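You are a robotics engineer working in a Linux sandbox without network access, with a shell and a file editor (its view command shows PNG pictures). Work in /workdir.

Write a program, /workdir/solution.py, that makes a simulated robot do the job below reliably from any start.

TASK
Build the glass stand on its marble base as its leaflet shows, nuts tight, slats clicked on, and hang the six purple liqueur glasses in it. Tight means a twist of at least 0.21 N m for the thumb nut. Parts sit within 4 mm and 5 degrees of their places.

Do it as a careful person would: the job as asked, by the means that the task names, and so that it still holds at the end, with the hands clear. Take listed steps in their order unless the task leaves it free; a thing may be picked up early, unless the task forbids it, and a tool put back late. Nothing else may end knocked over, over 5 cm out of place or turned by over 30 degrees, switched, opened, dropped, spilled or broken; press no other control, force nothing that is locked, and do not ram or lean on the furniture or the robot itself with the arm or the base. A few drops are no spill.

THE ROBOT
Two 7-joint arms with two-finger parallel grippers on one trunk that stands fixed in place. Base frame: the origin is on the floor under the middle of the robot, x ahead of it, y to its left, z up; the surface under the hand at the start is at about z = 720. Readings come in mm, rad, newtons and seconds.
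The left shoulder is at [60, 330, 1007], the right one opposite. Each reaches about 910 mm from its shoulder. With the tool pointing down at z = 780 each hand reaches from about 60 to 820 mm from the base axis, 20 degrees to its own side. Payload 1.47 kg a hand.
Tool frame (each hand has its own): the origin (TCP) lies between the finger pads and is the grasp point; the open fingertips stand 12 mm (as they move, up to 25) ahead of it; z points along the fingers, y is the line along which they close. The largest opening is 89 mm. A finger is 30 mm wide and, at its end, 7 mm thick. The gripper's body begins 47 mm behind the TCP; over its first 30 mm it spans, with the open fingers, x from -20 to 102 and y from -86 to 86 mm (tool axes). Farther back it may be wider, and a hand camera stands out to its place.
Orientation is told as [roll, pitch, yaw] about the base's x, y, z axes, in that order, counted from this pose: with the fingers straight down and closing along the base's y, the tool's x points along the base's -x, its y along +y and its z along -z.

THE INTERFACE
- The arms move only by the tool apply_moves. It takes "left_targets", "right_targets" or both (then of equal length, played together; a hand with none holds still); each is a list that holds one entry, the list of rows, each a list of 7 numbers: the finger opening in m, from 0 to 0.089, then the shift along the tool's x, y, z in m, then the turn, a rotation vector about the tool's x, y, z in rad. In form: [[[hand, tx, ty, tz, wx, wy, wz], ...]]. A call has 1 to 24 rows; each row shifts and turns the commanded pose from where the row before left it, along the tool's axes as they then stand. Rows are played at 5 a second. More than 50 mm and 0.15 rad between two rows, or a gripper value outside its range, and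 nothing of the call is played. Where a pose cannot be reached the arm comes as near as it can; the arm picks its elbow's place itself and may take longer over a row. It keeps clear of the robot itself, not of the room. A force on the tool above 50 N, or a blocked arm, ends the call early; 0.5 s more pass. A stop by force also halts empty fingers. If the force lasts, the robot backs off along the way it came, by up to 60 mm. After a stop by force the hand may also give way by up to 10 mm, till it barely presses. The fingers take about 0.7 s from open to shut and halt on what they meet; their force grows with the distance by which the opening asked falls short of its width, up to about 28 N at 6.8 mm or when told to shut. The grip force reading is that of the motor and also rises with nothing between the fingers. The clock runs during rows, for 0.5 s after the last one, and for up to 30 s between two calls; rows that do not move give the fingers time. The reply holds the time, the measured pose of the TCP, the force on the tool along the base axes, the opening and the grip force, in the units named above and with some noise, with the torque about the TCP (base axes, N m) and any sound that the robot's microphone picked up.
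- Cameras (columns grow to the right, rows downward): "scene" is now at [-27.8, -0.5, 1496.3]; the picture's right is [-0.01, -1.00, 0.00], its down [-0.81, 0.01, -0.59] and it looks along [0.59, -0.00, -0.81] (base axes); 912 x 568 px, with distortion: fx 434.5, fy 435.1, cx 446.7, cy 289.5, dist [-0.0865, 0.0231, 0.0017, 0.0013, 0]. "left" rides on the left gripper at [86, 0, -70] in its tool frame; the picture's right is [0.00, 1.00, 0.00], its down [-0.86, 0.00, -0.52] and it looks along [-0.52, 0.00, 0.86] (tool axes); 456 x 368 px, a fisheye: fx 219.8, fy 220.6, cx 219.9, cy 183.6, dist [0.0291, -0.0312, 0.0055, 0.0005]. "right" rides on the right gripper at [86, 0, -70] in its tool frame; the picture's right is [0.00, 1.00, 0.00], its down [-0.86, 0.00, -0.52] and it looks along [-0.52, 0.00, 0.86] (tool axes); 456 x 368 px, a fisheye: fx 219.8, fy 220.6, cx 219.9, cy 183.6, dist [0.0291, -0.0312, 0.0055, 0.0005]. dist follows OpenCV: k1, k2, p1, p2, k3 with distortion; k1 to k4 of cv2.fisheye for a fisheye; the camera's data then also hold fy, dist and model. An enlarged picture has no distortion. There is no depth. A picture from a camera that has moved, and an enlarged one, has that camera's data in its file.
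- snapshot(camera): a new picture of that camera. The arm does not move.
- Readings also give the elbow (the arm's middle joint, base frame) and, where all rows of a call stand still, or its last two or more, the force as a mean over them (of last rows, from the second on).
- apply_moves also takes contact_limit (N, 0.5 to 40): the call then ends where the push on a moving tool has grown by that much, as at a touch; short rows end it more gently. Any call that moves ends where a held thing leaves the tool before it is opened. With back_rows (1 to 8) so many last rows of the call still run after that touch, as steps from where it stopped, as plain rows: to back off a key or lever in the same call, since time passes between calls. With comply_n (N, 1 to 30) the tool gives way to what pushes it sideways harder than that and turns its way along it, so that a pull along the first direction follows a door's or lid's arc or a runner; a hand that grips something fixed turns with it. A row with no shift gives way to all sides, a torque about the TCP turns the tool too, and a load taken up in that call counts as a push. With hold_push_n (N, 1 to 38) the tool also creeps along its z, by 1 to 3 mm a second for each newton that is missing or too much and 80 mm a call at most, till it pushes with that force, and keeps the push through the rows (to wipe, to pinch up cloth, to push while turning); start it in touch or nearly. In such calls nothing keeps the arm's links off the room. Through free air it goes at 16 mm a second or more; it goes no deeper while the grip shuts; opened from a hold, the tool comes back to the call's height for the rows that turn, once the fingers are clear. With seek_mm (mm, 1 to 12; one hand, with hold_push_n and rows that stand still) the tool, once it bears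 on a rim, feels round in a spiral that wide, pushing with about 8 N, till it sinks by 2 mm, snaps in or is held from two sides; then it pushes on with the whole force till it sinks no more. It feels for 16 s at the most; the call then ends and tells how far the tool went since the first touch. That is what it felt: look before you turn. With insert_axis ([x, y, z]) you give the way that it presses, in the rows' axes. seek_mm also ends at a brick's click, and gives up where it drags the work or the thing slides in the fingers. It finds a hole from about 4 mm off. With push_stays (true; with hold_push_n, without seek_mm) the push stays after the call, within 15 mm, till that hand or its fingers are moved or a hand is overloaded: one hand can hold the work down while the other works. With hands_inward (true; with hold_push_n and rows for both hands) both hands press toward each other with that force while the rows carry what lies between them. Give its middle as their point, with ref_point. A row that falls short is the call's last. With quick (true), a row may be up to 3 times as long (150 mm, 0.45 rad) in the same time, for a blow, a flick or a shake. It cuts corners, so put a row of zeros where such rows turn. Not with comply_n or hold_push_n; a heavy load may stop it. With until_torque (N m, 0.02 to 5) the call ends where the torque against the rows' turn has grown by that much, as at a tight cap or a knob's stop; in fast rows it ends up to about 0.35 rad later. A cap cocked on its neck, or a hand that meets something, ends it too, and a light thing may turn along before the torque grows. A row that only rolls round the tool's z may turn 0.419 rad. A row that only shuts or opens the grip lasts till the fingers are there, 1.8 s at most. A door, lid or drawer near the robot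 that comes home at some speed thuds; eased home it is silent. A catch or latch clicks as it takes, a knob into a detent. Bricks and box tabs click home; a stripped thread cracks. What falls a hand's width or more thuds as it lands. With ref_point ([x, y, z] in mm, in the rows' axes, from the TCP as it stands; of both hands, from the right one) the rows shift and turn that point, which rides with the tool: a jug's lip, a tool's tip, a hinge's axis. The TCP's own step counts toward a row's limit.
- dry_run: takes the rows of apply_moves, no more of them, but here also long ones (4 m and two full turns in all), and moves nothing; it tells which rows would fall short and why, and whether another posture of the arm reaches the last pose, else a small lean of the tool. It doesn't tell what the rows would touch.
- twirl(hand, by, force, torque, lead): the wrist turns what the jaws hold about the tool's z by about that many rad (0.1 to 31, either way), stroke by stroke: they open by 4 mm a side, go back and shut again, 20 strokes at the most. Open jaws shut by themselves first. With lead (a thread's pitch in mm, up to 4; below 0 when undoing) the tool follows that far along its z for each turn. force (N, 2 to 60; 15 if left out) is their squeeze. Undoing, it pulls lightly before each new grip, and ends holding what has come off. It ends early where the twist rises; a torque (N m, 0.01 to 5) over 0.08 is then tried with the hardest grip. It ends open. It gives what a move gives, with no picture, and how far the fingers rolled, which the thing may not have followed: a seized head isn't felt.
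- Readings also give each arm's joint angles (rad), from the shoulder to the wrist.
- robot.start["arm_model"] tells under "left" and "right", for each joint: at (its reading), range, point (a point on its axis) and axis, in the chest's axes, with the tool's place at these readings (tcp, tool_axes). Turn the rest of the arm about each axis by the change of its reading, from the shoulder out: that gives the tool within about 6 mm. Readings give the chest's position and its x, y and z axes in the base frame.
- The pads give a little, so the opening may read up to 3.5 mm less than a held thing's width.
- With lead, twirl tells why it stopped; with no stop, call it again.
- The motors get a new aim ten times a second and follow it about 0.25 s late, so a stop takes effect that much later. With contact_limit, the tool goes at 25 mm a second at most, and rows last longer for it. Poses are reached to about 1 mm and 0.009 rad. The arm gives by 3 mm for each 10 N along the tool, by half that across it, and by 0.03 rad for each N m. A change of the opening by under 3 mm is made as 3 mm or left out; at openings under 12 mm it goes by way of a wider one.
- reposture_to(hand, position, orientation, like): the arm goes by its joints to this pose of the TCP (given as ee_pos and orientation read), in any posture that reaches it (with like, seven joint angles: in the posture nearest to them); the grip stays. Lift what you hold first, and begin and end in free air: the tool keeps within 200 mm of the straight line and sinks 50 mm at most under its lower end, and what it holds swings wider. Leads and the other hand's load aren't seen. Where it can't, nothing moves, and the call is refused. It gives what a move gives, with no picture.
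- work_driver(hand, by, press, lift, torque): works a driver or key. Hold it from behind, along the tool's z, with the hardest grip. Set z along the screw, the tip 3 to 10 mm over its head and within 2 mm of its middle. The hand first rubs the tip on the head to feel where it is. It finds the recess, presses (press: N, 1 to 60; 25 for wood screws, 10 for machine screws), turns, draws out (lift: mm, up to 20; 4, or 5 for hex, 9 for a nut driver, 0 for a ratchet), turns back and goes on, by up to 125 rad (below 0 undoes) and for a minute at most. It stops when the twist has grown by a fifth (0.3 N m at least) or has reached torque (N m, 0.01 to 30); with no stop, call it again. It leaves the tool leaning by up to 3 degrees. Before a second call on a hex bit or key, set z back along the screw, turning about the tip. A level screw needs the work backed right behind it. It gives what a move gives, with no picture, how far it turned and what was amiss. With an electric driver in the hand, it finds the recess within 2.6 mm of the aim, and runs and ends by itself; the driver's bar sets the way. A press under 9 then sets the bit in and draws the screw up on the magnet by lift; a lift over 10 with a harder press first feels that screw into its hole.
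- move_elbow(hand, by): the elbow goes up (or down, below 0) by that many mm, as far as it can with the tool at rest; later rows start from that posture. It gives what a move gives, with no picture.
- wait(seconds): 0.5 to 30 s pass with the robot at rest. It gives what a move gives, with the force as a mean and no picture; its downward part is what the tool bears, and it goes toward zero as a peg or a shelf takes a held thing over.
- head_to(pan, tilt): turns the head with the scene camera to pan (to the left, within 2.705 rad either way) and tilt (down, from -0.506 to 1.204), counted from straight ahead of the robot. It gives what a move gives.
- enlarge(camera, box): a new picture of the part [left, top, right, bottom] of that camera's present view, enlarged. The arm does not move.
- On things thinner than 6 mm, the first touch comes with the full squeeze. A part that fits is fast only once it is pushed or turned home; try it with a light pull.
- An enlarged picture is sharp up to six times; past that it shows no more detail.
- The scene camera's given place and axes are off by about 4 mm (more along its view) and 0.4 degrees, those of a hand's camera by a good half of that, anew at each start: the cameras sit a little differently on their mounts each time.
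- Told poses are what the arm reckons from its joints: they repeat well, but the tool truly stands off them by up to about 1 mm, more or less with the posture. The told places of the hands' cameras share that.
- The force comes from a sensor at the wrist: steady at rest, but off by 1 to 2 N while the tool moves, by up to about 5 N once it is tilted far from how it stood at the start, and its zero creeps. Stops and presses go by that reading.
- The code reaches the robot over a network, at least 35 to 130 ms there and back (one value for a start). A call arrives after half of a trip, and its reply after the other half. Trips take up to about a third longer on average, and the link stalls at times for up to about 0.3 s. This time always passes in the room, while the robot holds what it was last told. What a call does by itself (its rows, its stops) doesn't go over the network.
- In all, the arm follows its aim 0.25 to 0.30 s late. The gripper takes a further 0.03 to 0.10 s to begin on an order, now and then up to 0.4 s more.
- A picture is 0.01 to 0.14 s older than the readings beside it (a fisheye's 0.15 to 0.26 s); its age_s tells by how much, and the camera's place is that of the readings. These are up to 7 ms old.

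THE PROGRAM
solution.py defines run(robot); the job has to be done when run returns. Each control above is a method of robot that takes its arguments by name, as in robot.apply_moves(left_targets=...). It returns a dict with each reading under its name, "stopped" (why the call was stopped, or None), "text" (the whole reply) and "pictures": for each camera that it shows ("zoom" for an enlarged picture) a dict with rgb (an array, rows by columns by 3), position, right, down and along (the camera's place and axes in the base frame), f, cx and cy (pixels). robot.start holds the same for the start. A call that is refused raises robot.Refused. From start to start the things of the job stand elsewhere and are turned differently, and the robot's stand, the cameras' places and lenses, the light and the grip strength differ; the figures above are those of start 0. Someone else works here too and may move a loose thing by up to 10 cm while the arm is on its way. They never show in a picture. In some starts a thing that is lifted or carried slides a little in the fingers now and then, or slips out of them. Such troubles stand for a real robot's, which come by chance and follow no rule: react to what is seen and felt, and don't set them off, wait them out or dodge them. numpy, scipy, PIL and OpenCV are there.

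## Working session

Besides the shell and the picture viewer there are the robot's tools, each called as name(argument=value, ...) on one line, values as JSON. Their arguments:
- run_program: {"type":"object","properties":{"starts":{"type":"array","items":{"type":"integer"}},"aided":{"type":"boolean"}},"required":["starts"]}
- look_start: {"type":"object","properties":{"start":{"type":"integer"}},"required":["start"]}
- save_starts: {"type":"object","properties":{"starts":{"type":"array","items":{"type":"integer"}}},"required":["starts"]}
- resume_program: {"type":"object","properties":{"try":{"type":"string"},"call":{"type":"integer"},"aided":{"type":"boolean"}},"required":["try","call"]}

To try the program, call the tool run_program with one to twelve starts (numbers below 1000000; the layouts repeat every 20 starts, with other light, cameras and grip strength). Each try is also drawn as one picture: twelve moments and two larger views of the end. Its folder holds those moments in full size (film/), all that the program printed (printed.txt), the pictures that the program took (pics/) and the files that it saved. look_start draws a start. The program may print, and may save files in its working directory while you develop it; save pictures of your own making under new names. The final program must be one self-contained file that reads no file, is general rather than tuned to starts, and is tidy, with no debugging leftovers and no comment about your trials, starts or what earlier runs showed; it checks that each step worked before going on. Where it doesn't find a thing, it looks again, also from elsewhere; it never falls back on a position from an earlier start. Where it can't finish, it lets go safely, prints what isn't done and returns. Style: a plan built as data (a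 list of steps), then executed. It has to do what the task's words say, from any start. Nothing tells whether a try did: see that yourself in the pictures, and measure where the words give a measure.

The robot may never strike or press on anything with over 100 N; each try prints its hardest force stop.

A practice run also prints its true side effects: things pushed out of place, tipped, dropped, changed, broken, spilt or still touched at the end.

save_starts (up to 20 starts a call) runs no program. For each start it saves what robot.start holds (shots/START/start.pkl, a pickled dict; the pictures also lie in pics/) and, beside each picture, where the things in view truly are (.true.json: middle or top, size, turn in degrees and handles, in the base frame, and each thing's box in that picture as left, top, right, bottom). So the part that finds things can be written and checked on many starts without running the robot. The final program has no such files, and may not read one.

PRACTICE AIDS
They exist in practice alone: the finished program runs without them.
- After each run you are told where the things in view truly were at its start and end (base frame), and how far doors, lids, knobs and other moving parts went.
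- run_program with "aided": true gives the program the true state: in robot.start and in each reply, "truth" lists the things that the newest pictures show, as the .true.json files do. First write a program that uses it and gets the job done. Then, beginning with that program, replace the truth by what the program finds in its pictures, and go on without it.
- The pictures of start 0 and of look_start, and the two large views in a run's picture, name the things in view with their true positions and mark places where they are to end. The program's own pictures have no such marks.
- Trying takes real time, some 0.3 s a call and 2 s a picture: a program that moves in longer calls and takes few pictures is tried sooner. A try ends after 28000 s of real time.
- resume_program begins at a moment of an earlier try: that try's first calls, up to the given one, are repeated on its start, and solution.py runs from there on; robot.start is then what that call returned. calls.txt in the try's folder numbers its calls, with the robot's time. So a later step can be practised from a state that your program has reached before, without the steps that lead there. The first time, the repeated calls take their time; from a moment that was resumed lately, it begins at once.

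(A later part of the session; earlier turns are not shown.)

run_program(starts=[57,60,61,62,63,64,65,66,67,68,69,70])

```text
start 57: the program ran to its end; ended at 1115 s after 775 calls; force stops 0; side effects: none; picture: runs/028_start57/film.png
truly, at the start (base frame, mm): 
truly, at the end (base frame, mm): marble base middle [499.0, 47.0, 740.0], turned -90.0 degrees; square post middle [381.0, 48.0, 811.0], turned 178.0 degrees; square post middle [617.0, 47.0, 811.0], turned 178.0 degrees; cross beam middle [500.0, 47.0, 868.0], turned -90.0 degrees; purple liqueur glass middle [553.0, -2.0, 826.0], turned 118.0 degrees; purple liqueur glass middle [500.0, -1.0, 826.0], turned -20.0 degrees; purple liqueur glass middle [449.0, -1.0, 826.0], turned 0.0 degrees; purple liqueur glass middle [500.0, 94.0, 826.0], turned 89.0 degrees; purple liqueur glass middle [449.0, 96.0, 826.0], turned 47.0 degrees; purple liqueur glass middle [552.0, 94.0, 826.0], turned 68.0 degrees; thumb nut middle [381.0, 48.0, 877.0], turned -114.0 degrees; thumb nut middle [617.0, 47.0, 877.0], turned 35.0 degrees; hanger slat middle [578.0, 47.0, 881.0], turned 90.0 degrees; hanger slat middle [526.0, 47.0, 881.0], turned -90.0 degrees; hanger slat middle [422.0, 47.0, 881.0], turned 90.0 degrees; hanger slat middle [474.0, 47.0, 881.0], turned -90.0 degrees
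The stand is built and the six glasses hang in it.
END call 775 t 1115 real 1450

start 60: the program ran to its end; ended at 1139 s after 754 calls; force stops 0; side effects: none; picture: runs/028_start60/film.png
truly, at the start (base frame, mm): 
truly, at the end (base frame, mm): marble base middle [542.0, -11.0, 740.0], turned -87.0 degrees; square post middle [660.0, -6.0, 811.0], turned -179.0 degrees; square post middle [424.0, -16.0, 811.0], turned -179.0 degrees; cross beam middle [543.0, -12.0, 868.0], turned -87.0 degrees; purple liqueur glass middle [597.0, -58.0, 826.0], turned -19.0 degrees; purple liqueur glass middle [494.0, -63.0, 826.0], turned 2.0 degrees; purple liqueur glass middle [546.0, -60.0, 826.0], turned 63.0 degrees; purple liqueur glass middle [541.0, 36.0, 826.0], turned 53.0 degrees; purple liqueur glass middle [489.0, 34.0, 826.0], turned 92.0 degrees; purple liqueur glass middle [593.0, 39.0, 826.0], turned 39.0 degrees; thumb nut middle [660.0, -6.0, 877.0], turned 69.0 degrees; thumb nut middle [424.0, -16.0, 877.0], turned 131.0 degrees; hanger slat middle [517.0, -13.0, 881.0], turned 93.0 degrees; hanger slat middle [569.0, -11.0, 881.0], turned -87.0 degrees; hanger slat middle [621.0, -8.0, 881.0], turned 93.0 degrees; hanger slat middle [465.0, -15.0, 881.0], turned -88.0 degrees
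The stand is built and the six glasses hang in it.
END call 754 t 1139 real 1410

start 61: the program ran to its end; ended at 1156 s after 778 calls; force stops 0; side effects: none; picture: runs/028_start61/film.png
truly, at the start (base frame, mm): 
truly, at the end (base frame, mm): marble base middle [380.0, 68.0, 740.0], turned -88.0 degrees; square post middle [498.0, 72.0, 811.0], turned -90.0 degrees; square post middle [262.0, 63.0, 811.0], turned -180.0 degrees; cross beam middle [381.0, 67.0, 868.0], turned -88.0 degrees; purple liqueur glass middle [431.0, 117.0, 826.0], turned -21.0 degrees; purple liqueur glass middle [331.0, 18.0, 826.0], turned 29.0 degrees; purple liqueur glass middle [435.0, 21.0, 826.0], turned 59.0 degrees; purple liqueur glass middle [326.0, 114.0, 826.0], turned 69.0 degrees; purple liqueur glass middle [379.0, 115.0, 826.0], turned 19.0 degrees; purple liqueur glass middle [382.0, 19.0, 826.0], turned 64.0 degrees; thumb nut middle [262.0, 63.0, 877.0], turned -81.0 degrees; thumb nut middle [498.0, 72.0, 877.0], turned -21.0 degrees; hanger slat middle [407.0, 68.0, 881.0], turned -88.0 degrees; hanger slat middle [355.0, 66.0, 881.0], turned 92.0 degrees; hanger slat middle [458.0, 70.0, 881.0], turned -88.0 degrees; hanger slat middle [303.0, 64.0, 881.0], turned -88.0 degrees
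Trying to lay the beam on the studs: it does not go in.
The stand is built and the six glasses hang in it.
END call 778 t 1156 real 1464

start 62: the program ran to its end; ended at 1244 s after 823 calls; force stops 0; side effects: none; picture: runs/028_start62/film.png
truly, at the start (base frame, mm): 
truly, at the end (base frame, mm): marble base middle [419.0, 69.0, 740.0], turned -90.0 degrees; square post middle [301.0, 69.0, 811.0], turned 178.0 degrees; square post middle [537.0, 70.0, 811.0], turned 179.0 degrees; cross beam middle [420.0, 69.0, 868.0], turned -90.0 degrees; purple liqueur glass middle [369.0, 20.0, 826.0], turned 48.0 degrees; purple liqueur glass middle [471.0, 117.0, 826.0], turned 34.0 degrees; purple liqueur glass middle [420.0, 20.0, 826.0], turned 59.0 degrees; purple liqueur glass middle [420.0, 116.0, 826.0], turned 70.0 degrees; purple liqueur glass middle [368.0, 116.0, 826.0], turned 46.0 degrees; purple liqueur glass middle [471.0, 22.0, 826.0], turned 39.0 degrees; thumb nut middle [301.0, 69.0, 877.0], turned 36.0 degrees; thumb nut middle [537.0, 70.0, 877.0], turned 126.0 degrees; hanger slat middle [498.0, 69.0, 881.0], turned -91.0 degrees; hanger slat middle [394.0, 68.0, 881.0], turned -89.0 degrees; hanger slat middle [342.0, 68.0, 881.0], turned -90.0 degrees; hanger slat middle [446.0, 69.0, 881.0], turned -90.0 degrees
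Trying to lay the beam on the studs: the beam slipped out of the fingers.
The stand is built and the six glasses hang in it.
END call 823 t 1244 real 1595

start 63: the program ran to its end; ended at 1106 s after 752 calls; force stops 0; side effects: none; picture: runs/028_start63/film.png
truly, at the start (base frame, mm): 
truly, at the end (base frame, mm): marble base middle [466.0, -38.0, 740.0], turned 90.0 degrees; square post middle [348.0, -38.0, 811.0], turned -92.0 degrees; square post middle [584.0, -38.0, 811.0], turned -91.0 degrees; cross beam middle [467.0, -38.0, 868.0], turned -90.0 degrees; purple liqueur glass middle [415.0, -88.0, 826.0], turned 102.0 degrees; purple liqueur glass middle [519.0, -88.0, 826.0], turned -1.0 degrees; purple liqueur glass middle [466.0, -86.0, 826.0], turned 0.0 degrees; purple liqueur glass middle [415.0, 10.0, 826.0], turned 52.0 degrees; purple liqueur glass middle [518.0, 9.0, 826.0], turned 46.0 degrees; purple liqueur glass middle [467.0, 8.0, 826.0], turned 39.0 degrees; thumb nut middle [584.0, -38.0, 877.0], turned 95.0 degrees; thumb nut middle [348.0, -38.0, 877.0], turned -24.0 degrees; hanger slat middle [545.0, -38.0, 881.0], turned -90.0 degrees; hanger slat middle [493.0, -38.0, 881.0], turned -90.0 degrees; hanger slat middle [441.0, -39.0, 881.0], turned 90.0 degrees; hanger slat middle [389.0, -39.0, 881.0], turned -90.0 degrees
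The stand is built and the six glasses hang in it.
END call 752 t 1106 real 1420

start 64: the program ran to its end; ended at 1132 s after 778 calls; force stops 0; side effects: none; picture: runs/028_start64/film.png
truly, at the start (base frame, mm): 
truly, at the end (base frame, mm): marble base middle [462.0, 143.0, 740.0], turned -91.0 degrees; square post middle [580.0, 141.0, 811.0], turned -93.0 degrees; square post middle [344.0, 146.0, 811.0], turned 177.0 degrees; cross beam middle [462.0, 143.0, 868.0], turned -91.0 degrees; purple liqueur glass middle [411.0, 192.0, 826.0], turned 51.0 degrees; purple liqueur glass middle [409.0, 96.0, 826.0], turned 4.0 degrees; purple liqueur glass middle [513.0, 95.0, 826.0], turned 49.0 degrees; purple liqueur glass middle [461.0, 94.0, 826.0], turned 8.0 degrees; purple liqueur glass middle [464.0, 191.0, 826.0], turned 53.0 degrees; purple liqueur glass middle [516.0, 190.0, 826.0], turned -159.0 degrees; thumb nut middle [344.0, 146.0, 877.0], turned -54.0 degrees; thumb nut middle [580.0, 141.0, 877.0], turned -86.0 degrees; hanger slat middle [540.0, 142.0, 881.0], turned 88.0 degrees; hanger slat middle [488.0, 143.0, 881.0], turned -91.0 degrees; hanger slat middle [384.0, 144.0, 881.0], turned -91.0 degrees; hanger slat middle [436.0, 143.0, 881.0], turned -91.0 degrees
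The stand is built and the six glasses hang in it.
END call 778 t 1132 real 1453

start 65: the program ran to its end; ended at 1146 s after 739 calls; force stops 0; side effects: none; picture: runs/028_start65/film.png
truly, at the start (base frame, mm): 
truly, at the end (base frame, mm): marble base middle [525.0, -15.0, 740.0], turned -95.0 degrees; square post middle [642.0, -26.0, 811.0], turned -97.0 degrees; square post middle [407.0, -4.0, 811.0], turned 173.0 degrees; cross beam middle [525.0, -16.0, 868.0], turned -95.0 degrees; purple liqueur glass middle [574.0, -68.0, 826.0], turned -5.0 degrees; purple liqueur glass middle [521.0, -63.0, 826.0], turned 19.0 degrees; purple liqueur glass middle [469.0, -59.0, 826.0], turned 14.0 degrees; purple liqueur glass middle [581.0, 27.0, 826.0], turned 76.0 degrees; purple liqueur glass middle [530.0, 32.0, 826.0], turned 52.0 degrees; purple liqueur glass middle [478.0, 37.0, 826.0], turned 61.0 degrees; thumb nut middle [407.0, -4.0, 877.0], turned 30.0 degrees; thumb nut middle [642.0, -26.0, 877.0], turned 91.0 degrees; hanger slat middle [551.0, -18.0, 881.0], turned 85.0 degrees; hanger slat middle [499.0, -13.0, 881.0], turned -95.0 degrees; hanger slat middle [603.0, -23.0, 881.0], turned 85.0 degrees; hanger slat middle [448.0, -8.0, 881.0], turned -96.0 degrees
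The stand is built and the six glasses hang in it.
END call 739 t 1146 real 1484

start 66: the program ran to its end; ended at 1169 s after 797 calls; force stops 0; side effects: none; picture: runs/028_start66/film.png
truly, at the start (base frame, mm): 
truly, at the end (base frame, mm): marble base middle [486.0, 33.0, 740.0], turned -90.0 degrees; square post middle [604.0, 32.0, 811.0], turned 178.0 degrees; square post middle [368.0, 34.0, 811.0], turned 178.0 degrees; cross beam middle [487.0, 33.0, 868.0], turned 90.0 degrees; purple liqueur glass middle [434.0, -15.0, 826.0], turned 13.0 degrees; purple liqueur glass middle [486.0, -16.0, 826.0], turned 1.0 degrees; purple liqueur glass middle [538.0, -17.0, 826.0], turned 30.0 degrees; purple liqueur glass middle [539.0, 81.0, 826.0], turned 23.0 degrees; purple liqueur glass middle [435.0, 81.0, 826.0], turned 28.0 degrees; purple liqueur glass middle [487.0, 81.0, 826.0], turned 62.0 degrees; thumb nut middle [604.0, 32.0, 877.0], turned 155.0 degrees; thumb nut middle [368.0, 34.0, 877.0], turned -53.0 degrees; hanger slat middle [461.0, 33.0, 881.0], turned -90.0 degrees; hanger slat middle [565.0, 32.0, 881.0], turned 90.0 degrees; hanger slat middle [513.0, 33.0, 881.0], turned -90.0 degrees; hanger slat middle [409.0, 33.0, 881.0], turned -90.0 degrees
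Trying to set the far nut on its stud: something is in the way.
Trying to set the near nut on its stud: the nut slipped out of the fingers.
The stand is built and the six glasses hang in it.
END call 797 t 1169 real 1469

start 67: the program ran to its end; ended at 1111 s after 781 calls; force stops 0; side effects: none; picture: runs/028_start67/film.png
truly, at the start (base frame, mm): 
truly, at the end (base frame, mm): marble base middle [481.0, -60.0, 740.0], turned -90.0 degrees; square post middle [599.0, -60.0, 811.0], turned 88.0 degrees; square post middle [363.0, -59.0, 811.0], turned -92.0 degrees; cross beam middle [482.0, -60.0, 868.0], turned -90.0 degrees; purple liqueur glass middle [534.0, -108.0, 826.0], turned -8.0 degrees; purple liqueur glass middle [482.0, -109.0, 826.0], turned -3.0 degrees; purple liqueur glass middle [430.0, -109.0, 826.0], turned 45.0 degrees; purple liqueur glass middle [534.0, -12.0, 826.0], turned 87.0 degrees; purple liqueur glass middle [430.0, -13.0, 826.0], turned 92.0 degrees; purple liqueur glass middle [482.0, -11.0, 826.0], turned 61.0 degrees; thumb nut middle [599.0, -60.0, 877.0], turned -23.0 degrees; thumb nut middle [363.0, -59.0, 877.0], turned 125.0 degrees; hanger slat middle [560.0, -60.0, 881.0], turned -90.0 degrees; hanger slat middle [508.0, -60.0, 881.0], turned 90.0 degrees; hanger slat middle [456.0, -60.0, 881.0], turned 90.0 degrees; hanger slat middle [404.0, -60.0, 881.0], turned 90.0 degrees
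The stand is built and the six glasses hang in it.
END call 781 t 1111 real 1411

start 68: the program ran to its end; ended at 1105 s after 772 calls; force stops 1, the hardest at 50 N; side effects: none; picture: runs/028_start68/film.png
truly, at the start (base frame, mm): 
truly, at the end (base frame, mm): marble base middle [451.0, 70.0, 740.0], turned -89.0 degrees; square post middle [333.0, 68.0, 811.0], turned 179.0 degrees; square post middle [569.0, 72.0, 811.0], turned 89.0 degrees; cross beam middle [451.0, 70.0, 868.0], turned -89.0 degrees; purple liqueur glass middle [504.0, 22.0, 826.0], turned 16.0 degrees; purple liqueur glass middle [452.0, 22.0, 826.0], turned -21.0 degrees; purple liqueur glass middle [401.0, 20.0, 826.0], turned 1.0 degrees; purple liqueur glass middle [398.0, 116.0, 826.0], turned 56.0 degrees; purple liqueur glass middle [451.0, 118.0, 826.0], turned 51.0 degrees; purple liqueur glass middle [503.0, 117.0, 826.0], turned 25.0 degrees; thumb nut middle [569.0, 72.0, 877.0], turned 156.0 degrees; thumb nut middle [333.0, 68.0, 877.0], turned -22.0 degrees; hanger slat middle [477.0, 70.0, 881.0], turned -89.0 degrees; hanger slat middle [529.0, 71.0, 881.0], turned -89.0 degrees; hanger slat middle [425.0, 69.0, 881.0], turned -89.0 degrees; hanger slat middle [373.0, 68.0, 881.0], turned 91.0 degrees
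The arm keeps its posture.
The stand is built and the six glasses hang in it.
END call 772 t 1105 real 1417

start 69: the program ran to its end; ended at 1183 s after 793 calls; force stops 0; side effects: none; picture: runs/028_start69/film.png
truly, at the start (base frame, mm): 
truly, at the end (base frame, mm): marble base middle [478.0, 14.0, 740.0], turned -90.0 degrees; square post middle [360.0, 14.0, 811.0], turned 179.0 degrees; square post middle [595.0, 15.0, 811.0], turned 179.0 degrees; cross beam middle [478.0, 14.0, 868.0], turned -89.0 degrees; purple liqueur glass middle [530.0, -34.0, 826.0], turned 129.0 degrees; purple liqueur glass middle [478.0, -33.0, 826.0], turned 16.0 degrees; purple liqueur glass middle [427.0, -35.0, 826.0], turned 67.0 degrees; purple liqueur glass middle [530.0, 63.0, 826.0], turned 89.0 degrees; purple liqueur glass middle [479.0, 62.0, 826.0], turned 79.0 degrees; purple liqueur glass middle [426.0, 62.0, 826.0], turned 68.0 degrees; thumb nut middle [360.0, 14.0, 877.0], turned -24.0 degrees; thumb nut middle [595.0, 15.0, 877.0], turned -24.0 degrees; hanger slat middle [452.0, 14.0, 881.0], turned -89.0 degrees; hanger slat middle [556.0, 15.0, 881.0], turned -90.0 degrees; hanger slat middle [504.0, 14.0, 881.0], turned 90.0 degrees; hanger slat middle [400.0, 13.0, 881.0], turned 90.0 degrees
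The stand is built and the six glasses hang in it.
END call 793 t 1183 real 1482

start 70: the program ran to its end; ended at 990 s after 566 calls; force stops 0; side effects: none; picture: runs/028_start70/film.png
truly, at the start (base frame, mm): 
truly, at the end (base frame, mm): 
Trying to bring the base within reach: the base did not follow.
Trying to click on slat 4: the slat lies where no hand can take it.
Trying to click on slat 4: the slat lies where no hand can take it.
Trying to click on slat 4: the slat lies where no hand can take it.
Trying to click on slat 4: the slat lies where no hand can take it.
Trying to click on slat 4: the slat lies where no hand can take it.
Not done: click on slat 4; hang glass 1 on the right; hang glass 2 on the right; hang glass 3 on the right; hang glass 1 on the left; hang glass 2 on the left; hang glass 3 on the left; check the glasses.
END call 566 t 990 real 1221
```

```bash
cd /workdir; ls runs | tail -15; wc -l src/*.py
```

```text
026_start57
026_start59
027_start47
028_start57
028_start60
028_start61
028_start62
028_start63
028_start64
028_start65
028_start66
028_start67
028_start68
028_start69
028_start70
  368 src/a_geometry.py
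  308 src/b_vision.py
  148 src/c_arm.py
  159 src/d_bench.py
  590 src/e_job.py
 1573 total
```

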